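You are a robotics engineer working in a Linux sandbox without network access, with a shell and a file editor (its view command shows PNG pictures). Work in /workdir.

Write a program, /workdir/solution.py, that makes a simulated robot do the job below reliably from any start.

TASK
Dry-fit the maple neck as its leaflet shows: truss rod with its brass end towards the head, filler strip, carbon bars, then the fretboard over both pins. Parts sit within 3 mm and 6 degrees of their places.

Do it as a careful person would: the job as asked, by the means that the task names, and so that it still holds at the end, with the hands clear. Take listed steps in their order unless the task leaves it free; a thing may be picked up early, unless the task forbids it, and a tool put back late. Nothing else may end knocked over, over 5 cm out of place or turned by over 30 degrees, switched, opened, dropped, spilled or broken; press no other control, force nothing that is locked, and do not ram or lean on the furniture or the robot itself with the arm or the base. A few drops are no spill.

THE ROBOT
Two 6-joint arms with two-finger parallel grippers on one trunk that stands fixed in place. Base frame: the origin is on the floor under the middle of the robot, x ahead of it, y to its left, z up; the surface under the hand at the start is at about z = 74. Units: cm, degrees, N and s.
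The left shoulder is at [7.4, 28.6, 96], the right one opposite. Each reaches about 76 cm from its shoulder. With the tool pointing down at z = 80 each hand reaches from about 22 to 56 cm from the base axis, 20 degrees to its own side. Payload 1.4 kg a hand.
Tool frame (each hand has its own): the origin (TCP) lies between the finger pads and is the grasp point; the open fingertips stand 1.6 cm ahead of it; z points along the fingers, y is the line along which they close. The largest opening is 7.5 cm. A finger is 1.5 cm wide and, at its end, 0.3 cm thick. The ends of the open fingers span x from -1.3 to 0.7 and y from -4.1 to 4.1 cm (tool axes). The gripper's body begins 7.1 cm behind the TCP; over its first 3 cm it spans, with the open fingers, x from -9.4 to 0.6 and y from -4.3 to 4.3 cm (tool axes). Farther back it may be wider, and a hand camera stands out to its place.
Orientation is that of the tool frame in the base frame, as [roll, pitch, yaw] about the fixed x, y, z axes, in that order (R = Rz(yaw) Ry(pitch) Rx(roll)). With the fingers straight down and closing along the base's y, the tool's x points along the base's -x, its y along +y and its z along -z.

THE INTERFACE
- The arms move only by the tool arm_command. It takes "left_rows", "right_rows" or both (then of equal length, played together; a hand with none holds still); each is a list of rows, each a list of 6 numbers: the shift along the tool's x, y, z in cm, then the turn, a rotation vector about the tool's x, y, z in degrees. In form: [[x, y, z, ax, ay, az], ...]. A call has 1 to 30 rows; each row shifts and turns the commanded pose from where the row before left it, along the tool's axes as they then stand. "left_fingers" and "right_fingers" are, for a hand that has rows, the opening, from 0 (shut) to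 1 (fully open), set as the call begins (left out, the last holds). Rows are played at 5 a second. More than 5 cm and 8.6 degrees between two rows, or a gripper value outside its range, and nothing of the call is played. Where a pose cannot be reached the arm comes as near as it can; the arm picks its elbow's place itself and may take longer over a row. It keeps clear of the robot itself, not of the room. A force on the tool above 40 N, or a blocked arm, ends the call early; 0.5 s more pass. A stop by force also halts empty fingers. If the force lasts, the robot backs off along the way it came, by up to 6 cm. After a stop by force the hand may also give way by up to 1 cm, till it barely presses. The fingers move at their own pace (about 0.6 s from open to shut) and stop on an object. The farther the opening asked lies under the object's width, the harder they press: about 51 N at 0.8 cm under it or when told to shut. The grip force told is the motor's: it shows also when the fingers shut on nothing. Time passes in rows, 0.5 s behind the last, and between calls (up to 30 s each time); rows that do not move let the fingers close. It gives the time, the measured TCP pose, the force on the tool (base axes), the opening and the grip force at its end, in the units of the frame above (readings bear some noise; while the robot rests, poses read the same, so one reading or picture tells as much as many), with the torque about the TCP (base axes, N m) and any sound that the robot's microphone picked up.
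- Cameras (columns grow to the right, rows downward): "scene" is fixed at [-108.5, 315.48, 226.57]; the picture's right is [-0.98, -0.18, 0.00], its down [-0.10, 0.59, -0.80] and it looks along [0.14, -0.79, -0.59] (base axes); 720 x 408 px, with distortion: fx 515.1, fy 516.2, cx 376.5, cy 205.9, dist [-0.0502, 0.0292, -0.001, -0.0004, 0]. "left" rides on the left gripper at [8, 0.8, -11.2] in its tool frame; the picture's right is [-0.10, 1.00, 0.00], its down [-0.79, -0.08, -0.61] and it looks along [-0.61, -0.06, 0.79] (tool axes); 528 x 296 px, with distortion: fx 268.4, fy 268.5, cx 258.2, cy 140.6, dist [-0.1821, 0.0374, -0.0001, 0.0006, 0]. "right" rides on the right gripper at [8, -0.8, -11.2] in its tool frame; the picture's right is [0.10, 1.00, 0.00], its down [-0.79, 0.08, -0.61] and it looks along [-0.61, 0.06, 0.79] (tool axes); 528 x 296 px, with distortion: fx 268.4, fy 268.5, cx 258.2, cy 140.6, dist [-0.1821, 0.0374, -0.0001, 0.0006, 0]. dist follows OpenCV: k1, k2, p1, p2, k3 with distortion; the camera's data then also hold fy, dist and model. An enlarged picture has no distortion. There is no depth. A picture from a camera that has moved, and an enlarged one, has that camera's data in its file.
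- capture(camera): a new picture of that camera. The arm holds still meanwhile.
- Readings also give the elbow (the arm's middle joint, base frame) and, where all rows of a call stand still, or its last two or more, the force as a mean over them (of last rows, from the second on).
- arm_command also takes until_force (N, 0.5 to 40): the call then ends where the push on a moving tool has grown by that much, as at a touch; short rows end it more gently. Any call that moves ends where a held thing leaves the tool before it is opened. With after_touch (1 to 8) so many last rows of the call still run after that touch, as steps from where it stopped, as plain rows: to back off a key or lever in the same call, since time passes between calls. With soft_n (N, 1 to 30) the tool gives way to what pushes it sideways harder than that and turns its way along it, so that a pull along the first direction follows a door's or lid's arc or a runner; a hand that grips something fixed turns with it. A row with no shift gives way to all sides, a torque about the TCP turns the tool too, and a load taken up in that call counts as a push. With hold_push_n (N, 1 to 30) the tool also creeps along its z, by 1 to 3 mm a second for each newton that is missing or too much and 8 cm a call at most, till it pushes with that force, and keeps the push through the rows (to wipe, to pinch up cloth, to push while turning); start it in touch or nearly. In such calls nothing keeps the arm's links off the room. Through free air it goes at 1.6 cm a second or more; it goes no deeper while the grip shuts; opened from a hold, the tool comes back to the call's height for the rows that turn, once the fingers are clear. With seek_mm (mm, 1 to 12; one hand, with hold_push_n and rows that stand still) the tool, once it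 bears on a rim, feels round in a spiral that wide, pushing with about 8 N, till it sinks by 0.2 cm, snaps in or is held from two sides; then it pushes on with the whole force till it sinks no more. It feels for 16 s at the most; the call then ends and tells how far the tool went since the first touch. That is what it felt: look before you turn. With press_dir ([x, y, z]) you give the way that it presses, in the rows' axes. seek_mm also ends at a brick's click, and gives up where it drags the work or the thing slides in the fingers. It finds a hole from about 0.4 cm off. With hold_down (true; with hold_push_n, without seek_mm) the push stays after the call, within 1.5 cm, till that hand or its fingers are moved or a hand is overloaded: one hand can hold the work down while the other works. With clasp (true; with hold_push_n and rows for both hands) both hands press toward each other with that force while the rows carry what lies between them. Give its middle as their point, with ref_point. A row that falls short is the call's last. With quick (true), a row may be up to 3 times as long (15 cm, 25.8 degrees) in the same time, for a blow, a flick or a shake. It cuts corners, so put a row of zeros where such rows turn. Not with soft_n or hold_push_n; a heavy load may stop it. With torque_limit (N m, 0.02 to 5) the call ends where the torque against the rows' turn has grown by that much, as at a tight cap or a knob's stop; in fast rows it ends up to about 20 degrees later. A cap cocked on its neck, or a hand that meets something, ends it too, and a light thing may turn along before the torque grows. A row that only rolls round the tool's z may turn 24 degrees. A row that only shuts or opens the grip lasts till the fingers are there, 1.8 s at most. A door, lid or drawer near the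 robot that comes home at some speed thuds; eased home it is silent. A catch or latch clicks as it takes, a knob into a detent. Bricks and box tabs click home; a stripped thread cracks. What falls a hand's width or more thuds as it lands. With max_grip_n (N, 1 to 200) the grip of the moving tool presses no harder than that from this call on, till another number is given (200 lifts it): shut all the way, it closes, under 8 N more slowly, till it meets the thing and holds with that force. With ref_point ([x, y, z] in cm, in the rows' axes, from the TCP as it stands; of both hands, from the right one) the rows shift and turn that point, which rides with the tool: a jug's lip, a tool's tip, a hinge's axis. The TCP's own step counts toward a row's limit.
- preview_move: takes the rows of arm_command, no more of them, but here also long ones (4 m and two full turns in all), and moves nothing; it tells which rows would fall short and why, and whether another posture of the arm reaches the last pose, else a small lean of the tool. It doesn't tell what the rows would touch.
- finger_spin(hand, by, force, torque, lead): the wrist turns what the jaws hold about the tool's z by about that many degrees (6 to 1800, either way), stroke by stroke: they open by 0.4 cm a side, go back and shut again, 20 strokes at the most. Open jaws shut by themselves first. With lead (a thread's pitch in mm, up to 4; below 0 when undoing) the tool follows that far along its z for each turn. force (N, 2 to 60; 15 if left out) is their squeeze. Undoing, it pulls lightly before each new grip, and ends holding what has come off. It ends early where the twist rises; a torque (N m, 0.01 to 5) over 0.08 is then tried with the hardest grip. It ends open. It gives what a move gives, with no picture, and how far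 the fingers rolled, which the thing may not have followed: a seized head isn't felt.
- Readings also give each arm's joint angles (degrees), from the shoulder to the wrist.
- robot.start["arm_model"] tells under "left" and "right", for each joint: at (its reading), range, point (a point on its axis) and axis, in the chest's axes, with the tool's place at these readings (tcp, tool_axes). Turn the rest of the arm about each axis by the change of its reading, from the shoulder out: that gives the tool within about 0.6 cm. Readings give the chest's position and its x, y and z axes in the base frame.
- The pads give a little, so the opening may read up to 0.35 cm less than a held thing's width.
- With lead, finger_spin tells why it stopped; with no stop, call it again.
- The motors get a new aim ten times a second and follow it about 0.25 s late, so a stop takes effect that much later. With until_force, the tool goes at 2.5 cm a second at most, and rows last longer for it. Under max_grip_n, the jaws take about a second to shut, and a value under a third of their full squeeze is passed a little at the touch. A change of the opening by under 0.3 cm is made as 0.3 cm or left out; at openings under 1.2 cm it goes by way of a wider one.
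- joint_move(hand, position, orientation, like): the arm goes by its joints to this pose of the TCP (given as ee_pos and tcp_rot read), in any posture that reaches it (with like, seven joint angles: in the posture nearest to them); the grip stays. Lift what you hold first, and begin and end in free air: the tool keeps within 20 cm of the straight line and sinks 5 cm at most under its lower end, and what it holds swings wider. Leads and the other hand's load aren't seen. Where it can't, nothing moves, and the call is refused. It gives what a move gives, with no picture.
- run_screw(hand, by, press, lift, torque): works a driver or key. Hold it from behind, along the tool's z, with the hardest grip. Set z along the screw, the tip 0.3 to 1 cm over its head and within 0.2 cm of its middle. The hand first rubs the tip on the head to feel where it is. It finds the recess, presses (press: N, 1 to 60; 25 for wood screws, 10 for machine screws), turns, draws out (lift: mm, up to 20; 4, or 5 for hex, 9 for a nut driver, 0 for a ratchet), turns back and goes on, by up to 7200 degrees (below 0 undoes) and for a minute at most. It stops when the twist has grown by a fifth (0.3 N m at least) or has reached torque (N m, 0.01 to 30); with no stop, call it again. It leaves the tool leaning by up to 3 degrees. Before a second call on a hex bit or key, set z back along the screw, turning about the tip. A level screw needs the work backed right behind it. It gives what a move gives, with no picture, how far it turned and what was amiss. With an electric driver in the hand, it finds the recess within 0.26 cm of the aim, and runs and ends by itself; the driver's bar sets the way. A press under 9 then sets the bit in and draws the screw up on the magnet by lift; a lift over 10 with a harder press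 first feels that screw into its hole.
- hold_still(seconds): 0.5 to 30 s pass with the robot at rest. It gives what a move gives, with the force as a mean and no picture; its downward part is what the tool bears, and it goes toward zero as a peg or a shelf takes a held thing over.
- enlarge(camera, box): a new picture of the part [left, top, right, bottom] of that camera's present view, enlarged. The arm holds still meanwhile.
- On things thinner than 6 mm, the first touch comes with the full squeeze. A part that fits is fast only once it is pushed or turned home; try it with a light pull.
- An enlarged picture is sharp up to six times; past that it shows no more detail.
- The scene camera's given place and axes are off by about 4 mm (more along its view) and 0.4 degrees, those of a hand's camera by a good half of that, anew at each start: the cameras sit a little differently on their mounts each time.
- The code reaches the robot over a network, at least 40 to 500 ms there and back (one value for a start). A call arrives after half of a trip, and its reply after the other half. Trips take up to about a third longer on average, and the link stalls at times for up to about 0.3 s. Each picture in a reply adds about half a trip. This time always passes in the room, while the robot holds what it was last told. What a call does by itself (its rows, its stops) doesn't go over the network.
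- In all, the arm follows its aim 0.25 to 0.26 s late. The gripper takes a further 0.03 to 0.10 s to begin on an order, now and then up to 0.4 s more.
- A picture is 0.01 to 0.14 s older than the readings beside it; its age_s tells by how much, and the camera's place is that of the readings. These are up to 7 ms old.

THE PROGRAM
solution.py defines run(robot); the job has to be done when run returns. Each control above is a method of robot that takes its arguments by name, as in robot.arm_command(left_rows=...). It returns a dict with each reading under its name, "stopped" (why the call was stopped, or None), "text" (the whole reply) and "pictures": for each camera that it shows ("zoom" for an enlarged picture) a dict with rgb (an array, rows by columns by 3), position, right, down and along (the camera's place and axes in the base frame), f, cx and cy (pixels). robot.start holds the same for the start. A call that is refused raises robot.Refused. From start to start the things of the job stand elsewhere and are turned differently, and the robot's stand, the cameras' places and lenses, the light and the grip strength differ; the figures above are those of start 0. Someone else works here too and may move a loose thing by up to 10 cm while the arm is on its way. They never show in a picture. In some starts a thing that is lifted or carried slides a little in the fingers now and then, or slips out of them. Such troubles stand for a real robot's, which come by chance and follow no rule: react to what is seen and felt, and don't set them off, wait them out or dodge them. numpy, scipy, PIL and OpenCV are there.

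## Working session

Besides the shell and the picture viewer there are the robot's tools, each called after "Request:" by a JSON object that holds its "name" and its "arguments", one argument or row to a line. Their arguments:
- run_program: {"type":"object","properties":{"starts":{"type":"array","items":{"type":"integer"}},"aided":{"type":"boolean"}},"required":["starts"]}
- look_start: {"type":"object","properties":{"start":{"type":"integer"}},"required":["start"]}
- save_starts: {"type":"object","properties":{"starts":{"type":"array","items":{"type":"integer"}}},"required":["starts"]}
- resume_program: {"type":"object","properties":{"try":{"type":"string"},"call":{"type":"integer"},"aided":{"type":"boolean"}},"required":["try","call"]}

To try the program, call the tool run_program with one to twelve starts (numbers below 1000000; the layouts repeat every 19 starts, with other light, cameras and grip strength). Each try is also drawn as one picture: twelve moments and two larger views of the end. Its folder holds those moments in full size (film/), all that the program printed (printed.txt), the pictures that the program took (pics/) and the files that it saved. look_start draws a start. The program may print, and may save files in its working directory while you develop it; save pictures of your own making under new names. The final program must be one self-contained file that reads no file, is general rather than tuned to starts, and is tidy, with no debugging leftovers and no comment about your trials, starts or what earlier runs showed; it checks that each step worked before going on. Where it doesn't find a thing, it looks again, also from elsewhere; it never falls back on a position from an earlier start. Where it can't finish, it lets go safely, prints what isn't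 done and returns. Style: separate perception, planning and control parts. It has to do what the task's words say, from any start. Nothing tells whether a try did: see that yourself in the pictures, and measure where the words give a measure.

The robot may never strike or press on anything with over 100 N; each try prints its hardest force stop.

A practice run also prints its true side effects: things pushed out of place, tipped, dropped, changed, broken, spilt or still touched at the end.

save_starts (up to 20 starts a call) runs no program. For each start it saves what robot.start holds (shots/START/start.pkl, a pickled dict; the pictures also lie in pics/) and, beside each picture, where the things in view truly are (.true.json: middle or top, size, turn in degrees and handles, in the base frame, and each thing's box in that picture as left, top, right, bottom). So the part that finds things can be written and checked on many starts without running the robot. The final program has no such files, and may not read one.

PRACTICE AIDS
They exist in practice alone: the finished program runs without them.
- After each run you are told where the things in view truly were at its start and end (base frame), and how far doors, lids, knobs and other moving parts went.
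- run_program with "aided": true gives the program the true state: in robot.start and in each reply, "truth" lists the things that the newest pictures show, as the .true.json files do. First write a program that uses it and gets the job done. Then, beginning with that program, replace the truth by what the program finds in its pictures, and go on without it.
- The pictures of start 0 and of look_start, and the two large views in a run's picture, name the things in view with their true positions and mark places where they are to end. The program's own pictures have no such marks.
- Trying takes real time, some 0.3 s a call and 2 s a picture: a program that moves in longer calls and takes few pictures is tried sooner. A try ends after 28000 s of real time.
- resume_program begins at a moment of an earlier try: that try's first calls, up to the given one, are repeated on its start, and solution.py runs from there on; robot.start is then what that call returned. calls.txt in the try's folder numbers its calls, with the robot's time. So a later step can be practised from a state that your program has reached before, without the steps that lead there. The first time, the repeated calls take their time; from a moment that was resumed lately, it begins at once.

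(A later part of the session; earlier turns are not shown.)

```bash
cd /workdir && ls -la . dev runs | head -120 && wc -l dev/c*.py && cat dev/build.py dev/sol_stub.py dev/harness.py
```

```text
.:
total 44
drwxr-xr-x  8 agent agent 4096 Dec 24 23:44 .
drwxr-xr-x 22 root  root  4096 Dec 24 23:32 ..
drwxr-xr-x  3 agent agent 4096 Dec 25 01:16 dev
-rw-r--r--  1 agent agent  552 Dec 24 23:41 mont.py
-rw-r--r--  1 agent agent  876 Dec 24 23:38 montage.py
drwxr-xr-x  2 agent agent 4096 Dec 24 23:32 pics
drwxr-xr-x 21 agent agent 4096 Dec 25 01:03 runs
drwxr-xr-x 21 agent agent 4096 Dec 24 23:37 shots
-rw-r--r--  1 agent agent 2105 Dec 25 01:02 solution.py
drwxr-xr-x  3 agent agent 4096 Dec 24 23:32 start0
drwxr-xr-x  3 agent agent 4096 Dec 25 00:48 v

dev:
total 42072
drwxr-xr-x 3 agent agent     4096 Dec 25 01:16 .
drwxr-xr-x 8 agent agent     4096 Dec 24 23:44 ..
drwxr-xr-x 2 agent agent     4096 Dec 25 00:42 __pycache__
-rw-r--r-- 1 agent agent     3636 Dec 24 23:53 ba0.pkl
-rw-r--r-- 1 agent agent     1695 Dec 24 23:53 ba0.py
-rw-r--r-- 1 agent agent 42711204 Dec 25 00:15 ba1.pkl
-rw-r--r-- 1 agent agent     1641 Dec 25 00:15 ba1.py
-rw-r--r-- 1 agent agent      278 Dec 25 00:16 board0.pkl
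-rw-r--r-- 1 agent agent      144 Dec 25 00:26 build.py
-rw-r--r-- 1 agent agent     8660 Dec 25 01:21 c1_geom.py
-rw-r--r-- 1 agent agent     6472 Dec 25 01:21 c2_models.py
-rw-r--r-- 1 agent agent     9399 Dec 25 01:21 c3_vision.py
-rw-r--r-- 1 agent agent    10781 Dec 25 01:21 c4_belief.py
-rw-r--r-- 1 agent agent     6392 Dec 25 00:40 c5_find.py
-rw-r--r-- 1 agent agent     8990 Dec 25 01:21 c6_plan.py
-rw-r--r-- 1 agent agent     6288 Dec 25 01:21 c7_control.py
-rw-r--r-- 1 agent agent     5883 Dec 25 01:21 c8_survey.py
-rw-r--r-- 1 agent agent     8343 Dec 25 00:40 c9_job.py
-rw-r--r-- 1 agent agent    63386 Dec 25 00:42 core.py
-rw-r--r-- 1 agent agent    63386 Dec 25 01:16 core_old.py
-rw-r--r-- 1 agent agent     1414 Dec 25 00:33 dbg.py
-rw-r--r-- 1 agent agent     1627 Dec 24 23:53 err0.py
-rw-r--r-- 1 agent agent     4425 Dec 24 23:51 fit0.py
-rw-r--r-- 1 agent agent     3681 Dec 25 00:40 harness.py
-rw-r--r-- 1 agent agent     3524 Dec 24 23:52 init.pkl
-rw-r--r-- 1 agent agent     1932 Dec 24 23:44 kin.py
-rw-r--r-- 1 agent agent     1864 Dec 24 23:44 lib.py
-rw-r--r-- 1 agent agent      771 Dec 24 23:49 ml.py
-rw-r--r-- 1 agent agent     2154 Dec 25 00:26 o1.py
-rw-r--r-- 1 agent agent     1664 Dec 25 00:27 o2.py
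-rw-r--r-- 1 agent agent     1937 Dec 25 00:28 o3.py
-rw-r--r-- 1 agent agent     1188 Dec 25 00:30 o4.py
-rw-r--r-- 1 agent agent     1354 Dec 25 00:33 o5.py
-rw-r--r-- 1 agent agent      622 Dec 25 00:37 o6.py
-rw-r--r-- 1 agent agent      682 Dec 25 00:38 o7.py
-rw-r--r-- 1 agent agent      400 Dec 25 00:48 sh.py
-rw-r--r-- 1 agent agent      347 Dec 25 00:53 sol_stub.py
-rw-r--r-- 1 agent agent     1011 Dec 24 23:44 t1.py
-rw-r--r-- 1 agent agent      709 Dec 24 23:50 t2.py
-rw-r--r-- 1 agent agent     1011 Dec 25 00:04 t3.py
-rw-r--r-- 1 agent agent     1041 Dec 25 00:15 t4.py
-rw-r--r-- 1 agent agent     2057 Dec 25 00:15 t5.py
-rw-r--r-- 1 agent agent      688 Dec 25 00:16 t6.py
-rw-r--r-- 1 agent agent     1074 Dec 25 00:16 t7.py
-rw-r--r-- 1 agent agent      463 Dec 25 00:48 tx.py
-rw-r--r-- 1 agent agent     1090 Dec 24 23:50 vis.py

runs:
total 84
drwxr-xr-x 21 agent agent 4096 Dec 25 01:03 .
drwxr-xr-x  8 agent agent 4096 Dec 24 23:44 ..
drwxr-xr-x  3 agent agent 4096 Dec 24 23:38 002_start1
drwxr-xr-x  4 agent agent 4096 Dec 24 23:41 003_start0
drwxr-xr-x  4 agent agent 4096 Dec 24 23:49 004_start0
drwxr-xr-x  4 agent agent 4096 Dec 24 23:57 005_start0
drwxr-xr-x  4 agent agent 4096 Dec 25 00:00 006_start0
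drwxr-xr-x  4 agent agent 4096 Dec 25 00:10 007_start0
drwxr-xr-x  5 agent agent 4096 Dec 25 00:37 008_start0
drwxr-xr-x  5 agent agent 4096 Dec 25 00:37 008_start1
drwxr-xr-x  5 agent agent 4096 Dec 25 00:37 008_start4
drwxr-xr-x  5 agent agent 4096 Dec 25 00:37 008_start5
drwxr-xr-x  5 agent agent 4096 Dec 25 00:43 009_start0
drwxr-xr-x  5 agent agent 4096 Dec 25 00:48 009_start1
drwxr-xr-x  5 agent agent 4096 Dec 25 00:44 009_start4
drwxr-xr-x  5 agent agent 4096 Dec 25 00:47 009_start5
drwxr-xr-x  4 agent agent 4096 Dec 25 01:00 010_start5
drwxr-xr-x  4 agent agent 4096 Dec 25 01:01 010_start8
drwxr-xr-x  4 agent agent 4096 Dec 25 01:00 010_start9
drwxr-xr-x  4 agent agent 4096 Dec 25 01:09 011_start5
drwxr-xr-x  4 agent agent 4096 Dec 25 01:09 011_start8
   195 dev/c1_geom.py
   139 dev/c2_models.py
   163 dev/c3_vision.py
   218 dev/c4_belief.py
   131 dev/c5_find.py
   153 dev/c6_plan.py
   124 dev/c7_control.py
   104 dev/c8_survey.py
   157 dev/c9_job.py
  1272 dev/core.py
  1272 dev/core_old.py
  3928 total
import glob,sys
src=''.join(open(f).read() for f in sorted(glob.glob('/workdir/dev/c[0-9]*_*.py')))
open('/workdir/dev/core.py','w').write(src)
import sys; sys.path.insert(0,'/workdir/dev')
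from harness import *
def job(robot):
    f=Fitter(robot); f.scout.find_neck()
    f.fit_strip(f.rod,(1.2,0)); f.fit_strip(f.filler,(-0.05,0)); f.fit_strip(f.bars[0],(0,SIDE_CHANNEL_Y))
def run(robot): main(robot,job)
if __name__=='__main__': main(Replay(sys.argv[1]+'/rec.pkl'),job,'/workdir/v/dbg')
import pickle,time,os,sys,traceback
import numpy as np, cv2
import core
from core import *
from dbg import *
np.set_printoptions(suppress=True,linewidth=170,precision=2)
class Rec:
    def __init__(s,robot): s.r=robot; s.start=robot.start; s.Refused=robot.Refused; s.log=[]; s.clock=0
    def __getattr__(s,n):
        def f(**k):
            r=getattr(s.r,n)(**k); s.clock=r.get('clock',s.clock); e=dict(r)
            if 'pictures' in e: e['pictures']={c:{**p,'rgb':cv2.imencode('.png',np.asarray(p['rgb']))[1]} for c,p in e['pictures'].items()}
            s.log.append((n,k,e)); s.last=r
            if r.get('sound') or (n=='arm_command' and any(w in r['text'] for w in('sound','short','thud'))): print('   TEXT',r['text'][:160].replace('\n',' '))
            return r
        return f
    def save(s): pickle.dump((dict(s.start),s.log),open('rec.pkl','wb'))
def load(path):
    st,log=pickle.load(open(path,'rb'))
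    for n,k,e in log:
        for p in e.get('pictures',{}).values(): p['rgb']=cv2.imdecode(p['rgb'],1)
    return st,log
class Replay:
    def __init__(s,path): s.start,s.log=load(path); s.i=0; s.Refused=ValueError; s.clock=0
    def __getattr__(s,n):
        def f(**k):
            if s.i>=len(s.log): raise SystemExit('replay over')
            m,kk,e=s.log[s.i]; s.i+=1
            if m!=n: raise SystemExit(f'replay diverged at {s.i}: {m} vs {n}')
            s.clock=e.get('clock',s.clock); s.last=e; return e
        return f
    def save(s): pass
class Dbg: n=0; cur=None; robot=None; dir='dbg'
def flush():
    c=Dbg.cur
    if c: cv2.imwrite(f'{Dbg.dir}/{c["n"]:03d}.jpg',overlay(c['p'],c['S'],1,c['t'])); print('   pic',c['t']+c['x'])
    Dbg.cur=None
def say(*a): flush(); print('[%5.1f]'%Dbg.robot.clock,*a,flush=True)
def tell(*a): say(*a); print('[%5.1f]'%Dbg.robot.clock,*a,file=Dbg.out)
def install(robot,d='dbg'):
    Dbg.robot=robot; Dbg.dir=d; os.makedirs(d,exist_ok=True); core.say=say; core.tell=tell
    take,match,absorb,follow=Belief.take,Belief.match,Belief.absorb,Driver.follow
    def t(s,h,data):
        flush(); p=take(s,h,data); Dbg.n+=1; Dbg.cur=dict(n=Dbg.n,p=p,S=[],t=f'{Dbg.n} {h[0]} z{p.focal[0]/268:.1f}',x=''); return p
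    def m(s,h,b,*a,**k):
        r=match(s,h,b,*a,**k); c=Dbg.cur
        if c and r is not None and r.picture is c['p'] and len(c['S'])<8: c['S'].append(r); c['t']+=f' {b.name.split()[-1][:4]} {r.count}/{r.quality:.2f}'
        return r
    def ab(s,h,b,sm):
        T0=s.relative(h,b)[0]; tool=inverse(T0)@inverse(s.mount(h)); absorb(s,h,b,sm); d=inverse(T0)@s.relative(h,b)[0]
        q=np.zeros(3) if b.holder else tool[:3,3]; e=apply(d,q)-q; w=np.degrees(turn_of(d))
        if Dbg.cur and (abs(e).max()>.12 or abs(w).max()>.35): Dbg.cur['x']+=f' |{b.name.split()[-1][:4]} {e} {w}'
    def fo(s,h,P,speed,*a,**k):
        flush(); q0=s.belief.arms[h].joints
        try: return follow(s,h,P,speed,*a,**k)
        finally:
            A=s.belief.arms[h]; e=A.chain.forward(A.joints)[:3,3]-A.chain.forward(P[-1])[:3,3]
            print(f'   go {h[0]} {robot.clock:.0f}s',A.told[:3,3].round(1),'dq',np.degrees(P[-1]-q0).round(1),'eq',np.degrees(A.joints-P[-1]),'e',e,'F',robot.last[h+'_ft_force'],'gap',A.gap)
    Belief.take,Belief.match,Belief.absorb,Driver.follow=t,m,ab,fo
def main(robot,fn,d='dbg'):
    r=robot if isinstance(robot,Replay) else Rec(robot); install(r,d); t=time.time(); Dbg.out=sys.stdout
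    if not isinstance(robot,Replay): sys.stdout=open('log.txt','w')
    try: fn(r)
    except BaseException: tell(traceback.format_exc()[-700:])
    flush(); r.save(); sys.stdout.flush(); sys.stdout=Dbg.out; print('real',round(time.time()-t),'sim',r.clock,'at',time.strftime('%H:%M:%S'))
```

```bash
cd /workdir && cat dev/c1_geom.py dev/c2_models.py
```

```text
import itertools

import cv2
import numpy as np
from scipy.optimize import lsq_linear
from scipy.spatial import ConvexHull
from scipy.spatial.transform import Rotation

rad = np.radians
HANDS = ("left", "right")
X_AXIS, Y_AXIS, Z_AXIS = np.eye(3)


# ======================================================================================
# Geometry (cm and radians; poses are 4 x 4 matrices, twists are (shift, turn))
# ======================================================================================

CROSS = np.array([np.cross(np.eye(3), axis) for axis in np.eye(3)]).reshape(3, 9)


def skew(v):
    return (v @ CROSS).reshape(3, 3)


def rotation(vector):
    vector = np.asarray(vector, float)
    angle = np.linalg.norm(vector, axis=-1)[..., None, None]
    k = (vector @ CROSS).reshape(*vector.shape[:-1], 3, 3) / (angle + 1e-30)
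    return np.eye(3) + np.sin(angle) * k + (1 - np.cos(angle)) * k @ k


def turn_of(matrix):
    return Rotation.from_matrix(matrix[..., :3, :3]).as_rotvec()


def pose_of(matrix, shift):
    pose = np.zeros((*np.broadcast_shapes(np.shape(matrix)[:-2], np.shape(shift)[:-1]), 4, 4))
    pose[..., :3, :3], pose[..., :3, 3], pose[..., 3, 3] = matrix, shift, 1
    return pose


def frame(shift=(0, 0, 0), turn=(0, 0, 0)):
    return pose_of(turn if np.ndim(turn) == 2 else rotation(turn), shift)


def inverse(pose):
    matrix = np.swapaxes(pose[..., :3, :3], -1, -2)
    return pose_of(matrix, -(matrix @ pose[..., :3, 3:])[..., 0])


def apply(pose, points):
    shift = pose[:3, 3] if pose.ndim == 2 else pose[..., None, :3, 3]
    return np.asarray(points, float) @ np.swapaxes(pose[..., :3, :3], -1, -2) + shift


def turned_about(point, matrix):
    return pose_of(matrix, point - matrix @ point)


def adjoint(pose):
    """Maps a twist in the pose's own axes to a twist about the base's origin."""
    r = pose[:3, :3]
    return np.block([[r, skew(pose[:3, 3]) @ r], [np.zeros((3, 3)), r]])


def unit(v):
    return v / (np.linalg.norm(v, axis=-1, keepdims=True) + 1e-12)


def heading(pose):
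    return np.arctan2(pose[1, 0], pose[0, 0])


class Hull:
    """A convex solid."""

    def __init__(self, corners):
        self.corners = np.asarray(corners, float)
        planes = ConvexHull(self.corners).equations
        self.planes = planes[np.unique(planes.round(5), axis=0, return_index=True)[1]]

    def blocks(self, eye, points, margin):
        """Which lines of sight from eye to the points pass within margin of the solid."""
        start = self.planes[:, :3] @ eye + self.planes[:, 3] - margin
        rate = (points - eye) @ self.planes[:, :3].T
        at = -start / np.where(np.abs(rate) < 1e-9, 1e-9, rate)
        enter = np.where(rate < 0, at, 0).max(axis=1)
        leave = np.where(rate >= 0, at, 1).min(axis=1)
        return np.maximum(enter, 0) < np.minimum(leave, 1)

    def distance(self, points):
        """A lower bound of the points' distance; negative inside."""
        return (points @ self.planes[:, :3].T + self.planes[:, 3]).max(axis=-1)


def box(xs, ys, zs):
    return Hull([(x, y, z) for x in xs for y in ys for z in zs])


class Chain:
    """Forward and inverse kinematics of one arm. Postures and poses may come in arrays of any shape."""

    MOVING = [0, 1, 3, 4, 5, 6]
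    LEVEL = rad([0, 0, 90, 0, 90, 0])  # the upper arm stands upright, and the forearm and the tool point ahead
    MASSES = np.array([0, 1.47, 0.98, 0.46, 0.4, 0.8])
    HAND_BALLS = np.array([(-4.5, 0, -14, 4.5), (-4.5, -3.5, -8.5, 5), (-4.5, 3.5, -8.5, 5), (3, 0, -12.5, 3),
                           (8, 0, -12, 3.2), (-1.2, -3.3, -2.5, 2.8), (-1.2, 3.3, -2.5, 2.8), (0, -3, 0.5, 1.5),
                           (0, 3, 0.5, 1.5)])

    def __init__(self, start, hand):
        model = start["arm_model"][hand]
        chest = frame(start["chest position"], Rotation.from_matrix(np.transpose(start["chest axes"])).as_matrix())
        self.low, self.high = (rad(model["range"])[self.MOVING] + rad([3, -3])).T
        self.low[2] = max(self.low[2], rad(24))  # the elbow stays on one side of its straight position
        self.home = rad(model["at"])[self.MOVING]
        self.points = apply(chest, model["point"])[self.MOVING]
        self.axes = unit(np.array(model["axis"])[self.MOVING]) @ chest[:3, :3].T
        self.tool = chest @ frame(model["tcp"], Rotation.from_matrix(np.transpose(model["tool_axes"])).as_matrix())
        self.tool, self.points, self.axes = self.links(self.LEVEL)
        self.home = self.LEVEL

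    def links(self, q):
        """The tool's pose, and a point and the direction of each joint's axis."""
        turns = rotation((q - self.home)[..., None] * self.axes)
        pose, points, axes = np.broadcast_to(np.eye(4), (*q.shape[:-1], 4, 4)), [], []
        for joint, (point, axis) in enumerate(zip(self.points, self.axes)):
            points.append(pose[..., :3, :3] @ point + pose[..., :3, 3])
            axes.append(pose[..., :3, :3] @ axis)
            pose = pose @ turned_about(point, turns[..., joint, :, :])
        return pose @ self.tool, np.stack(points, axis=-2), np.stack(axes, axis=-2)

    def forward(self, q):
        return self.links(q)[0]

    def twists(self, q):
        """The tool's twist, about the base's origin, for each joint."""
        _, points, axes = self.links(q)
        return np.c_[np.cross(points, axes), axes].T

    def inverse(self, tool):
        """The posture for a tool pose, in closed form; NaN where the arm is too short."""
        p, axes = self.points, self.axes
        wrist = p[5] + (p[4] - p[5]) @ axes[5] * axes[5]
        upper, fore, last = (complex(*(b - a)[::2]) for a, b in ((p[1], p[2]), (p[2], p[3]), (p[3], wrist)))
        goal = tool[..., :3, :3] @ apply(inverse(self.tool), wrist) + tool[..., :3, 3] - p[0]
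        yaw = np.arctan2(goal[..., 1], goal[..., 0])
        turn = rotation(-yaw[..., None] * Z_AXIS) @ tool[..., :3, :3]
        pitch, swing = np.arctan2(turn[..., 2, 2], turn[..., 0, 2]), np.arcsin(np.clip(turn[..., 1, 2], -1, 1))
        reach = (np.hypot(goal[..., 0], goal[..., 1]) + 1j * goal[..., 2] - complex(*(p[1] - p[0])[::2])
                 - last * np.exp(1j * pitch))
        cosine = (abs(reach) ** 2 - abs(upper) ** 2 - abs(fore) ** 2) / (2 * abs(upper * fore))
        bend = np.arccos(np.where(np.abs(cosine) <= 1, cosine, np.nan))
        elbow = bend + np.angle(fore / upper)
        shoulder = np.angle((upper + fore * np.exp(-1j * elbow)) * np.conj(reach))
        roll = np.arctan2(turn[..., 1, 0], turn[..., 1, 1])
        signs = np.sign([axes[0, 2], 1, 1, 1, axes[4, 2], axes[5, 0]])
        angles = np.stack([yaw, shoulder, elbow, -pitch - shoulder - elbow, swing, roll], axis=-1)
        return self.LEVEL + signs * ((angles + np.pi) % (2 * np.pi) - np.pi)

    def room(self, q):
        """How far each joint is from its nearer limit; negative beyond it."""
        return np.nan_to_num(np.minimum(q - self.low, self.high - q), nan=-1)

    def weight_torques(self, q):
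        tool, p, axes = self.links(q)
        centres = np.concatenate([(p[..., :-1, :] + p[..., 1:, :]) / 2, (2 * p[..., 5:, :] + tool[..., None, :3, 3]) / 3], -2)
        carried = np.triu(np.tile(self.MASSES, (6, 1)))
        levers = carried @ centres - carried.sum(axis=1)[:, None] * p
        return (axes * np.cross(levers, -0.0981 * Z_AXIS)).sum(axis=-1)

    def balls(self, q):
        """Spheres (x, y, z, radius) that enclose the arm (the first twelve), its gripper and its camera."""
        tool, p, _ = self.links(q)
        along = np.r_[np.linspace(1, 3, 11), 4]
        links = np.maximum(1 - np.abs(along[:, None] - np.arange(6)), 0) @ p
        centres = np.concatenate([links, apply(tool, self.HAND_BALLS[:, :3])], axis=-2)
        radii = np.broadcast_to(np.r_[[4.5] * 12, self.HAND_BALLS[:, 3]], centres.shape[:-1])
        return np.concatenate([centres, radii[..., None]], axis=-1)


def clearance(balls, others):
    """The least gap between each set of spheres and the other spheres."""
    others = others.reshape(-1, 4)
    squares = (balls[..., None, :3] ** 2).sum(axis=-1) + (others[:, :3] ** 2).sum(axis=1) - 2 * balls[..., :3] @ others[:, :3].T
    return (np.sqrt(np.abs(squares)) - balls[..., 3:] - others[:, 3]).min(axis=(-2, -1))


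def pointing_down(facing, lean=0.0, roll=0.0):
    """A tool orientation: the camera faces this heading, the fingers lean toward it and roll round it."""
    turns = [rotation(np.multiply.outer(*pair)) for pair in ((facing, Z_AXIS), (roll, X_AXIS), (lean, -Y_AXIS))]
    return turns[0] @ turns[1] @ turns[2] @ np.diag([-1.0, 1, -1])


def raised(pose, height):
    return frame(height * Z_AXIS) @ pose


# ======================================================================================
# Models of the things. The neck, the board and each strip have their own frame:
# x toward the head, z up, the origin on the top face.
# ======================================================================================

TABLE_Z = 73.95
REST_HEIGHT = 1.2       # the rests hold the parts this far over the table
NECK_HEIGHT = 3.35      # the neck's top face over the table
NECK_LENGTH = 46.0
SIDE_CHANNEL_Y = 1.38
PINS = np.array([(-21.8, 1.9, 0.0), (21.5, -1.5, 0.0)])  # at the heel and at the head
PIN_HEIGHT = 0.62
DOTS = [(14.57, 0), (8.63, 0), (3.34, 0), (-1.37, 0), (-7.5, 1.1), (-7.5, -1.1), (-12.64, 0), (-15.6, 0), (-18.24, 0)]
TIP_Z = 1.6             # the fingertips ahead of the TCP
TIP_X = (-0.5, 0.6)     # the span of their flat end
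FULL_GAP = 7.5

# How the colour (red, green, blue) changes across an edge, toward its left.
ANY_STEP, BRIGHTER, BLUER, YELLOWER = np.array([(0, 0, 0), (0.4, 0.5, 0.1), (-0.7, 0, 0.7), (0.6, 0, -0.6)])


class Shape:
    """The edges of a rigid thing that show in pictures, and the solids that hide what lies behind."""

    def __init__(self, tolerance, solids=(), finest=np.inf):
        self.tolerance = tolerance  # how far the real edges may lie from these
        self.finest = finest        # edges this close to each other have to show apart
        self.solids = list(solids)
        self.points, self.along, self.inward, self.step = np.zeros((4, 0, 3))
        self.faces = np.zeros((0, 2, 3))
        self.edge, self.long = np.zeros(0, int), np.zeros(0, bool)

    def add(self, points, along, faces, step, long):
        count = len(points)
        along = np.broadcast_to(along, (count, 3))
        self.points = np.r_[self.points, points]
        self.along = np.r_[self.along, along]
        self.inward = np.r_[self.inward, np.cross(faces[0], along)]
        self.faces = np.r_[self.faces, np.broadcast_to(faces, (count, 2, 3))]
        self.edge = np.r_[self.edge, np.full(count, self.edge.max(initial=-1) + 1)]
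        self.step = np.r_[self.step, np.tile(step, (count, 1))]
        self.long = np.r_[self.long, np.full(count, long)]

    def line(self, a, b, faces=(Z_AXIS, Z_AXIS), step=ANY_STEP):
        """An edge between two faces, of which the first lies on its left."""
        a, b = np.array(a, float), np.array(b, float)
        length = np.linalg.norm(b - a)
        gap = min(0.25 * length, 0.25)
        steps = np.linspace(gap, length - gap, max(3, int(length / 0.12)))
        self.add(a + np.outer(steps / length, b - a), (b - a) / length, faces, step, length > 8)

    def rim(self, corners):
        """The border of a bright top face, which lies on the left of the way round."""
        for a, b in zip(corners, corners[1:] + corners[:1]):
            self.line((*a, 0), (*b, 0), step=BRIGHTER)

    def ring(self, centre, radius, bright_inside):
        angles = np.linspace(0, 2 * np.pi, 12, endpoint=False)
        outward = np.c_[np.cos(angles), np.sin(angles), 0 * angles]
        self.add((*centre[:2], 0) + radius * outward, np.cross(Z_AXIS, outward) * (1 if bright_inside else -1),
                 (Z_AXIS, Z_AXIS), BRIGHTER, False)

    def slab(self, corners, height):
        """All edges of a flat solid whose top face has these corners, counterclockwise."""
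        top = np.array([(*corner, 0.0) for corner in corners])
        down = -height * Z_AXIS
        sides = np.cross(unit(np.roll(top, -1, axis=0) - top), Z_AXIS)
        for a, b, side, side_before in zip(top, np.roll(top, -1, axis=0), sides, np.roll(sides, 1, axis=0)):
            self.line(a, b, (Z_AXIS, side))
            self.line(a + down, b + down, (side, -Z_AXIS))
            self.line(a, a + down, (side, side_before))
        self.solids.append(Hull(np.r_[top, top + down]))


def rectangle(x0, x1, half_width, y=0.0):
    return [(x0, y - half_width), (x1, y - half_width), (x1, y + half_width), (x0, y + half_width)]


def neck_shape():
    outline = [(23, 2.35), (-23, 3.0), (-23, -3.0), (23, -2.35)]
    shape = Shape(0.008, [Hull([(x, y, z) for x, y in outline for z in (-0.06, -NECK_HEIGHT)])], 0.62)
    slot = [(23, -0.52), (20.4, -0.52), (20.4, -0.36), (-20.6, -0.36), (-20.6, 0.36), (20.4, 0.36), (20.4, 0.52),
            (23, 0.52)]
    shape.rim(outline + slot)
    for y in (-SIDE_CHANNEL_Y, SIDE_CHANNEL_Y):
        shape.rim(rectangle(-18.6, 18.6, 0.31, y)[::-1])
    return shape


def strip_shape(length, width, height):
    shape = Shape(0.025)
    shape.slab(rectangle(-length / 2, length / 2, width / 2), height)
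    return shape


def rod_shape():
    shape = Shape(0.03, [box((19.45, 21.65), (-0.4, 0.4), (-0.95, -0.1))])
    shape.slab(rectangle(-21.65, 19.42, 0.3), 1.0)
    for x, step in ((-20.15, BLUER), (17.95, -BLUER), (19.47, YELLOWER)):  # steel, blue sleeve, steel, brass
        shape.line((x, 0.3, 0), (x, -0.3, 0), step=step)
        shape.line((x, -0.3, 0), (x, -0.3, -1), (-Y_AXIS, -Y_AXIS), step)
        shape.line((x, 0.3, -1), (x, 0.3, 0), (Y_AXIS, Y_AXIS), step)
    return shape


def board_shape():
    shape = Shape(0.015)
    shape.slab([(23, 2.3), (-23, 2.95), (-23, -2.95), (23, -2.3)], 0.6)
    for dot in DOTS:
        shape.ring(dot, 0.305, True)
    for hole in PINS:
        shape.ring(hole, 0.38, True)
        shape.ring(hole, 0.205, False)
    return shape


def fingertip_shape():
    """The outline of the fully open fingers' ends, as the hand's own camera sees it."""
    shape = Shape(0.008)
    for side in (-1, 1):
        for a, b in (((-0.45, 0, 1.6), (0.5, 0, 1.6)), ((-0.65, 0, 1.48), (-1.95, 0, -0.08)),
                     ((0.6, 0.29, 1.5), (0.6, 0.6, -0.2)), ((0.6, 0.02, 1.6), (0.6, 0.2, 1.6))):
            a, b = ((x, side * (y + 3.785), z) for x, y, z in (a, b))
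            shape.line(a, b, (-Z_AXIS, X_AXIS))
    return shape


def finger_solids(side):
    """One finger in the tool's axes, as it stands with the gripper shut."""
    sections = [(TIP_Z, TIP_X[0], 0.28), (-0.5, -2.3, 0.75), (-4.0, -5.2, 2.3), (-7.1, -9.4, 2.4)]
    return [Hull([(x, side * y, z) for z, back, thick in pair for x in (back, 0.6) for y in (0, thick)])
            for pair in zip(sections, sections[1:])]


FINGERS = {side: finger_solids(side) for side in (-1, 1)}
TRUNK = [box((-15, 16), (-41, 41), (74, 88)), box((0, 12), (-35, 35), (74, 99)), box((-5, 5), (-5, 5), (74, 140))]
GRIPPER_BODY = box((-9.6, 0.8), (-4.6, 4.6), (-13.0, -6.7))
```

```bash
cd /workdir && cat dev/c3_vision.py dev/c4_belief.py
```

```text
# ======================================================================================
# Perception 1: fitting a shape's edges to a picture
# ======================================================================================

class Picture:
    def __init__(self, data):
        self.rgb = cv2.GaussianBlur(np.asarray(data["rgb"], np.float32), (0, 0), 0.7)
        self.size = np.array(self.rgb.shape[1::-1])
        self.focal = np.array([data["f"], data.get("fy") or data["f"]])
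        self.centre = np.array([data["cx"], data["cy"]]) - 0.5
        self.dist = data.get("dist")
        axes = np.transpose([data["right"], data["down"], data["along"]])
        self.told_pose = frame(data["position"], Rotation.from_matrix(axes).as_matrix())

    def project(self, points):
        """Pixels of points in the camera's axes; far outside the picture for points out of view."""
        xy = points[..., :2] / np.maximum(points[..., 2:], 1e-3)
        r2 = (xy ** 2).sum(axis=-1, keepdims=True)
        if self.dist is not None:
            k1, k2, p1, p2, k3 = self.dist
            r = np.minimum(r2, 3.0)
            skewed = 2 * xy * (xy @ [[p2], [p1]]) + r * [p2, p1]
            xy = xy * (1 + r * (k1 + r * (k2 + r * k3))) + skewed
        return np.where((r2 < 3.0) & (points[..., 2:] > 1), xy * self.focal + self.centre, -1e4)

    def contains(self, pixels, border=0):
        return ((pixels >= border) & (pixels <= self.size - 1 - border)).all(axis=-1)

    def colours(self, pixels):
        flat = pixels.reshape(-1, 2).astype(np.float32)
        grid = np.r_[flat, np.zeros((-len(flat) % 500 + 500, 2), np.float32)].reshape(-1, 500, 2)
        found = cv2.remap(self.rgb, grid, None, cv2.INTER_LINEAR, borderMode=cv2.BORDER_REPLICATE)
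        return found.reshape(-1, 3)[:len(flat)].reshape(*pixels.shape[:-1], 3)


class EdgeSamples:
    """Spaced points of a shape's visible edges, with the colour steps found across each of them."""

    STEP = 0.5  # pixels between the places tried across an edge

    def __init__(self, picture, shape, pose, hidden):
        """pose is the shape's in the camera's axes; hidden tells which points in these axes are covered."""
        points = apply(pose, shape.points)
        pixels = picture.project(points)
        facing = np.einsum("nfk,nk->nf", shape.faces @ pose[:3, :3].T, -unit(points)).max(axis=1) > 0.08
        slant = np.abs((np.cross(shape.along, shape.inward) @ pose[:3, :3].T * unit(points)).sum(axis=1))
        resolved = shape.finest * (slant + 1e-9) * picture.focal[0] > 2.2 * points[:, 2]
        index = np.flatnonzero(facing & resolved & picture.contains(pixels, 4))
        walked = np.cumsum(np.minimum(np.linalg.norm(np.diff(pixels[index], axis=0, prepend=0), axis=1), 20))
        spacing = np.where(shape.long[index], 9, 2.5)
        index = index[(np.diff(walked // spacing, prepend=-1) != 0) | (np.diff(shape.edge[index], prepend=-1) != 0)]
        index = index[~hidden(points[index])]

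        self.picture, self.shape, self.index, self.count = picture, shape, index, len(index)
        self.pixels, self.long = pixels[index], shape.long[index]
        self.tangents = unit(self.pixels_at(pose, 0.01 * shape.along[index]) - self.pixels)
        self.normals = self.tangents @ [[0, 1], [-1, 0]]
        inward = self.pixels_at(pose, 0.01 * shape.inward[index]) - self.pixels
        self.normals *= np.where((inward * self.normals).sum(axis=1) < 0, -1, 1)[:, None]
        self.rates = self.rates_at(pose)
        # The points of one edge err together, so a long edge counts as a few independent points only.
        company = np.bincount(shape.edge[index], minlength=1)[shape.edge[index]]
        self.share = np.minimum(1, np.where(self.long, 4, 2) / np.maximum(company, 1))
        self.error = np.hypot(0.3, shape.tolerance * picture.focal[0] / points[index, 2])

    def pixels_at(self, pose, shift=0):
        return self.picture.project(apply(pose, self.shape.points[self.index] + shift))

    def offsets_at(self, pose):
        return ((self.pixels_at(pose) - self.pixels) * self.normals).sum(axis=1)

    def rates_at(self, pose):
        """How far each point moves across its edge, in pixels, for a twist in the shape's axes."""
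        here = self.offsets_at(pose)
        slope = np.transpose([((self.pixels_at(pose, 1e-3 * axis) - self.pixels) * self.normals).sum(axis=1) - here
                              for axis in np.eye(3)]) / 1e-3
        return np.c_[slope, np.cross(self.shape.points[self.index], slope)]

    def scan(self, reach):
        """Finds the steps within reach pixels: their strength (0 to 1) and exact offset for each place tried."""
        half = int(reach / self.STEP) + 3
        self.places = np.arange(-half, half + 1) * self.STEP
        lines = self.pixels[:, None] + self.places[:, None] * self.normals[:, None]
        sideways = (self.tangents * np.where(self.long, 2.0, 0.6)[:, None])[:, None]
        profile = sum(self.picture.colours(lines + k * sideways) for k in (-1, 0, 1)) / 3
        change = np.gradient(profile, self.STEP, axis=1)
        step = self.shape.step[self.index, None]
        slope = np.where(step.any(axis=2), (change * step).sum(axis=2), np.sqrt((change ** 2).mean(axis=2)))
        before, after = np.roll(slope, 1, axis=1), np.roll(slope, -1, axis=1)
        peak = (slope >= before) & (slope > after) & (slope > 1.2) & self.picture.contains(lines, 1)
        peak[:, [0, -1]] = False
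        contrast = np.maximum(slope, 0) / (profile.mean(axis=2) + 25)
        self.strength = peak * contrast ** 2 / (contrast ** 2 + 0.05 ** 2)
        self.exact = self.places + peak * self.STEP * (before - after) / 2 / np.minimum(before + after - 2 * slope, -1e-6)

    def pull(self, width):
        """Tables for each place: how much edge lies within about width pixels, and where."""
        kernel = np.exp(-0.5 * ((self.places[:, None] - self.places) / width) ** 2)
        amount = self.strength @ kernel
        return amount, (self.strength * self.exact) @ kernel / (amount + 1e-9)

    def look_up(self, table, offsets):
        columns = np.clip(np.rint((offsets - self.places[0]) / self.STEP).astype(int), 0, len(self.places) - 1)
        return table[np.arange(self.count), columns]

    def information(self, weights, rates=None):
        rates = self.rates if rates is None else rates
        return rates.T @ (rates * (weights * self.share / self.error ** 2)[:, None])

    def best_twist(self, mean, spread, starts, reach):
        """Draws each start to the edges near it, and gives the twist that then fits best."""
        self.scan(reach)
        twists, prior = starts, np.linalg.inv(spread)
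        squares = (self.rates[:, :, None] * self.rates[:, None, :]).reshape(-1, 36)
        finest = max(0.8, np.median(self.error))
        for width in np.geomspace(max(finest, min(reach / 6, 4)), finest, 3):
            amount, target = self.pull(width)
            for _ in range(3):
                offsets = twists @ self.rates.T
                near = self.look_up(amount, offsets)
                weights = near / (near + 0.25) * np.sqrt(self.share) / width ** 2
                normal = (weights @ squares).reshape(-1, 6, 6) + prior
                drawn = (weights * self.look_up(target, offsets)) @ self.rates + prior @ mean
                twists = np.linalg.solve(normal, drawn[..., None])[..., 0]
        fit = np.minimum(self.look_up(amount, twists @ self.rates.T), 1) @ np.sqrt(self.share)
        return twists[np.argmax(fit - 0.25 * (((twists - mean) @ prior) * (twists - mean)).sum(axis=1))]

    def match(self):
        """Pairs each point with the step that lies on it, if there is one."""
        self.scan(3 * self.error.max() + 1)
        closeness = self.strength * np.exp(-0.5 * (self.exact / (0.5 + self.error[:, None])) ** 2)
        rows, columns = np.arange(self.count), closeness.argmax(axis=1)
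        self.found, self.weights = self.exact[rows, columns], closeness[rows, columns]
        self.quality = np.average(np.minimum(1, 2.5 * self.weights), weights=np.sqrt(self.share))


def fit_shape(picture, shape, pose, spread, hidden):
    """The shape's pose that fits the picture best, near pose (spread: covariance of a twist), and its matches."""
    random = np.random.default_rng(0)
    best, open_spread = pose, spread
    for _ in range(4):
        samples = EdgeSamples(picture, shape, best, hidden)
        if samples.count < 8:
            return None, None
        doubt = np.sqrt(((samples.rates @ open_spread) * samples.rates).sum(axis=1))
        reach = np.clip(3 * np.percentile(doubt, 95) + 2, 4, 70)
        starts = random.multivariate_normal(np.zeros(6), 1.5 * open_spread, int(np.clip(12 * reach - 40, 4, 400)))
        starts[0] = 0
        back = inverse(best) @ pose
        twist = samples.best_twist(np.r_[back[:3, 3], turn_of(back)], spread, starts, reach)
        best = best @ frame(twist[:3], twist[3:])
        if reach < 6:
            break
        # The long edges are now in place; what they leave open is searched again.
        open_spread = np.linalg.inv(np.linalg.inv(open_spread) + 0.02 * samples.information(samples.long)
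                                    + 1e-3 * samples.information(~samples.long))
    samples = EdgeSamples(picture, shape, best, hidden)
    if samples.count < 8:
        return None, None
    samples.match()
    return best, samples


# ======================================================================================
# Perception 2: one estimate (a Kalman filter) of the arms' errors and the things' poses
# ======================================================================================

class Body:
    """A rigid thing. Its pose is anchor, in its holder's tool axes or the base's, changed by a twist of the state."""

    def __init__(self, name, kind, shape, size=(0, 0, 0)):
        self.name, self.kind, self.shape = name, kind, shape
        self.length, self.width, self.height = size
        self.anchor, self.holder, self.slot = None, None, None
        self.fitted = False

    def axis(self, count=15):
        return np.linspace(-0.5, 0.5, count)[:, None] * self.length * X_AXIS


class ArmState:
    """What the robot reports of one arm, and where its errors lie in the state."""

    SIZE = 30

    def __init__(self, start, hand, first):
        self.hand, self.chain = hand, Chain(start, hand)
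        self.offsets, self.sag, self.play, self.slack, self.mount = (
            slice(k, k + 6) for k in range(first, first + self.SIZE, 6))
        self.side = np.zeros(6)  # the way that each joint last turned
        self.read(start)
        self.picture = self.lens = Picture(start["pictures"][hand])
        self.told_mount = inverse(self.told) @ self.picture.told_pose
        self.tips = Body("fingertips", "fingertips", fingertip_shape())
        self.tips.anchor, self.tips.holder = np.eye(4), hand

    def read(self, reply):
        turn = Rotation.from_euler("xyz", reply[self.hand + "_tcp_rot"], degrees=True).as_matrix()
        self.told = frame(reply[self.hand + "_ee_pos"], turn)
        self.motors = rad(reply[self.hand + "_joint angles"])[Chain.MOVING]
        self.gap = reply[self.hand + "_finger_gap"]


class Belief:
    OFFSET = rad([2.0, 1.5, 1.5, 3.0, 3.0, 3.0])        # joint zero errors
    SAG = rad([0.0, 0.17, 0.1, 0.3, 0.5, 0.0])          # bending for each N m of weight
    SAG_DOUBT = rad([0.01, 0.15, 0.2, 0.5, 1.0, 0.3])
    SLACK = rad([0.2, 0, 0, 0, 0.03, 0.03])             # how far a link stays behind its motor
    SLACK_DOUBT = rad([0.08, 0.01, 0.01, 0.01, 0.08, 0.08])
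    PLAY = rad([0.13, 0.08, 0.1, 0.15, 0.15, 0.18])     # the part that changes from move to move
    MOUNT = np.r_[[0.2] * 3, rad([0.3] * 3)]

    def __init__(self, start, bodies):
        self.arms = {hand: ArmState(start, hand, ArmState.SIZE * k) for k, hand in enumerate(HANDS)}
        self.bodies = bodies
        for k, body in enumerate(bodies):
            body.slot = slice(2 * ArmState.SIZE + 6 * k, 2 * ArmState.SIZE + 6 * k + 6)
        self.state = np.zeros(bodies[-1].slot.stop)
        self.spread = np.eye(len(self.state))
        for arm in self.arms.values():
            self.state[arm.sag], self.state[arm.slack] = self.SAG, self.SLACK
            for slot, doubt in ((arm.offsets, self.OFFSET), (arm.sag, self.SAG_DOUBT), (arm.play, self.PLAY),
                                (arm.slack, self.SLACK_DOUBT), (arm.mount, self.MOUNT)):
                self.spread[slot, slot] = np.diag(doubt ** 2)

    # ---- the arms

    def read(self, reply):
        for arm in self.arms.values():
            before = arm.motors
            arm.read(reply)
            self.shake(arm.hand, np.exp(-np.abs(arm.motors - before).max() / rad(3)))

    def shake(self, hand, kept, scale=1):
        """Keeps only this share of what is known of the arm's play."""
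        play = self.arms[hand].play
        self.state[play] *= kept
        self.spread[play] *= kept
        self.spread[:, play] *= kept
        self.spread[play, play] += np.diag((1 - kept ** 2) * (scale * self.PLAY) ** 2)

    def joints(self, hand):
        """The arm's posture: the motors' readings without the slack."""
        arm = self.arms[hand]
        return arm.motors - self.state[arm.slack] * arm.side

    def true_joints(self, hand, joints=None):
        arm = self.arms[hand]
        joints = self.joints(hand) if joints is None else joints
        return joints + self.state[arm.offsets] + self.state[arm.play] + self.state[arm.sag] * arm.chain.weight_torques(joints)

    def tool(self, hand):
        arm = self.arms[hand]
        true, read = arm.chain.forward(np.array([self.true_joints(hand), arm.motors]))
        return true @ inverse(read) @ arm.told

    def mount(self, hand):
        arm = self.arms[hand]
        return arm.told_mount @ frame(*self.state[arm.mount].reshape(2, 3))

    def camera(self, hand):
        return self.tool(hand) @ self.mount(hand)

    def tool_rates(self, hand):
        """The twist of the tool, about the base's origin, for each entry of the state."""
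        arm = self.arms[hand]
        rates, twists = np.zeros((6, len(self.state))), arm.chain.twists(self.true_joints(hand))
        rates[:, arm.offsets] = rates[:, arm.play] = twists
        rates[:, arm.sag] = twists * arm.chain.weight_torques(arm.motors)
        rates[:, arm.slack] = -twists * arm.side
        return rates

    # ---- the things

    def local(self, body):
        return body.anchor @ frame(*self.state[body.slot].reshape(2, 3)) if body.slot else body.anchor

    def pose(self, body):
        return self.tool(body.holder) @ self.local(body) if body.holder else self.local(body)

    def body_rates(self, body):
        rates = self.tool_rates(body.holder) if body.holder else np.zeros((6, len(self.state)))
        if body.slot:
            rates[:, body.slot] += adjoint(self.pose(body))
        return rates

    def put(self, body, pose, doubt):
        """Forgets what was known of the body; it is now thought to lie at pose."""
        body.anchor, body.holder = pose, None
        self.state[body.slot] = self.spread[body.slot] = self.spread[:, body.slot] = 0
        self.loosen(body, doubt)

    def loosen(self, body, doubt):
        """The body may have moved by about so many cm along and degrees round its own axes."""
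        self.spread[body.slot, body.slot] += np.diag(np.r_[doubt[:3], rad(doubt[3:])] ** 2 + 1e-10)

    def hand_over(self, body, holder):
        """From now on the body moves with this hand, or (None) stays where it is."""
        pose, rates = self.pose(body), self.body_rates(body)
        change = np.eye(len(self.state))
        change[body.slot] = adjoint(inverse(pose)) @ (rates - self.tool_rates(holder) if holder else rates)
        self.spread = change @ self.spread @ change.T
        body.anchor, body.holder = inverse(self.tool(holder)) @ pose if holder else pose, holder
        self.state[body.slot] = 0

    def learn(self, rates, surprise, doubt):
        """Takes in a measurement that is linear in the state."""
        gain = self.spread @ rates.T @ np.linalg.inv(rates @ self.spread @ rates.T + np.diag(np.square(doubt)))
        self.state = self.state + gain @ surprise
        self.spread = self.spread - gain @ rates @ self.spread

    # ---- pictures

    def take(self, hand, data):
        arm = self.arms[hand]
        arm.picture = Picture(data)
        arm.told = arm.picture.told_pose @ inverse(arm.told_mount)
        return arm.picture

    def hider(self, hand, bodies=()):
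        """A test of which points, in the axes of this hand's camera, are covered by the robot or by these things."""
        camera = self.camera(hand)
        solids = [(self.pose(body), solid, 0.03) for body in bodies for solid in body.shape.solids]
        for arm in self.arms.values():
            tool, margin = self.tool(arm.hand), 0.15 if arm.hand == hand else 0.4
            solids.append((tool, GRIPPER_BODY, margin))
            solids += [(tool @ frame(side * arm.gap / 2 * Y_AXIS), solid, margin)
                       for side in FINGERS for solid in FINGERS[side]]
        solids = [(inverse(pose) @ camera, solid, margin) for pose, solid, margin in solids]

        balls = np.concatenate([arm.chain.balls(self.true_joints(arm.hand))[:12 if arm.hand == hand else 17]
                                for arm in self.arms.values()])
        centres = apply(inverse(camera), balls[:, :3])

        def hidden(points):
            nearest = np.clip(unit(points) @ centres.T, 0, np.linalg.norm(points, axis=1, keepdims=True))
            by_arms = ((centres ** 2).sum(axis=1) - 2 * nearest * (unit(points) @ centres.T) + nearest ** 2 < balls[:, 3] ** 2)
            by_solids = [solid.blocks(pose[:3, 3], apply(pose, points), margin) for pose, solid, margin in solids]
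            return by_arms.any(axis=1) | np.any(by_solids, axis=0)
        return hidden

    def relative(self, hand, body):
        """The body's pose in the camera's axes, and its twist there for each entry of the state."""
        pose, camera = self.pose(body), self.camera(hand)
        rates = self.body_rates(body) - self.tool_rates(hand)
        rates[:, self.arms[hand].mount] -= adjoint(camera)
        return inverse(camera) @ pose, adjoint(inverse(pose)) @ rates

    def match(self, hand, body):
        """Seeks the body's edges in the hand's last picture, as far out as it is in doubt."""
        pose, rates = self.relative(hand, body)
        spread = rates @ self.spread @ rates.T + 1e-9 * np.eye(6)
        others = [other for other in self.bodies if other is not body and other.anchor is not None and not other.fitted]
        hidden = self.hider(hand, others) if body.slot else lambda points: np.zeros(len(points), bool)
        return fit_shape(self.arms[hand].picture, body.shape, pose, spread, hidden)[1]

    def absorb(self, hand, body, samples):
        """Corrects the estimate by matched edges."""
        before = self.state
        for round_ in range(5):
            pose, rates = self.relative(hand, body)
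            miss = samples.found - samples.offsets_at(pose)
            weights = samples.weights / (1 + (miss / (2 * samples.error)) ** 2) if round_ > 1 else samples.weights
            moves = samples.rates_at(pose)
            information = samples.information(weights, moves)
            wanted = moves.T @ (weights * samples.share / samples.error ** 2 * miss)
            gain = self.spread @ rates.T @ np.linalg.inv(np.eye(6) + information @ rates @ self.spread @ rates.T)
            self.state = before + gain @ (wanted + information @ rates @ (self.state - before))
        self.spread = self.spread - gain @ information @ rates @ self.spread
        self.spread = (self.spread + self.spread.T) / 2

    def observe(self, hand, body, enough=0.55):
        """Fits the body in the hand's last picture. True if it is there, False if not, None if it is out of view."""
        samples = self.match(hand, body)
        if samples is None:
            return None
        if samples.quality >= enough:
            self.absorb(hand, body, samples)
        return samples.quality >= enough
```

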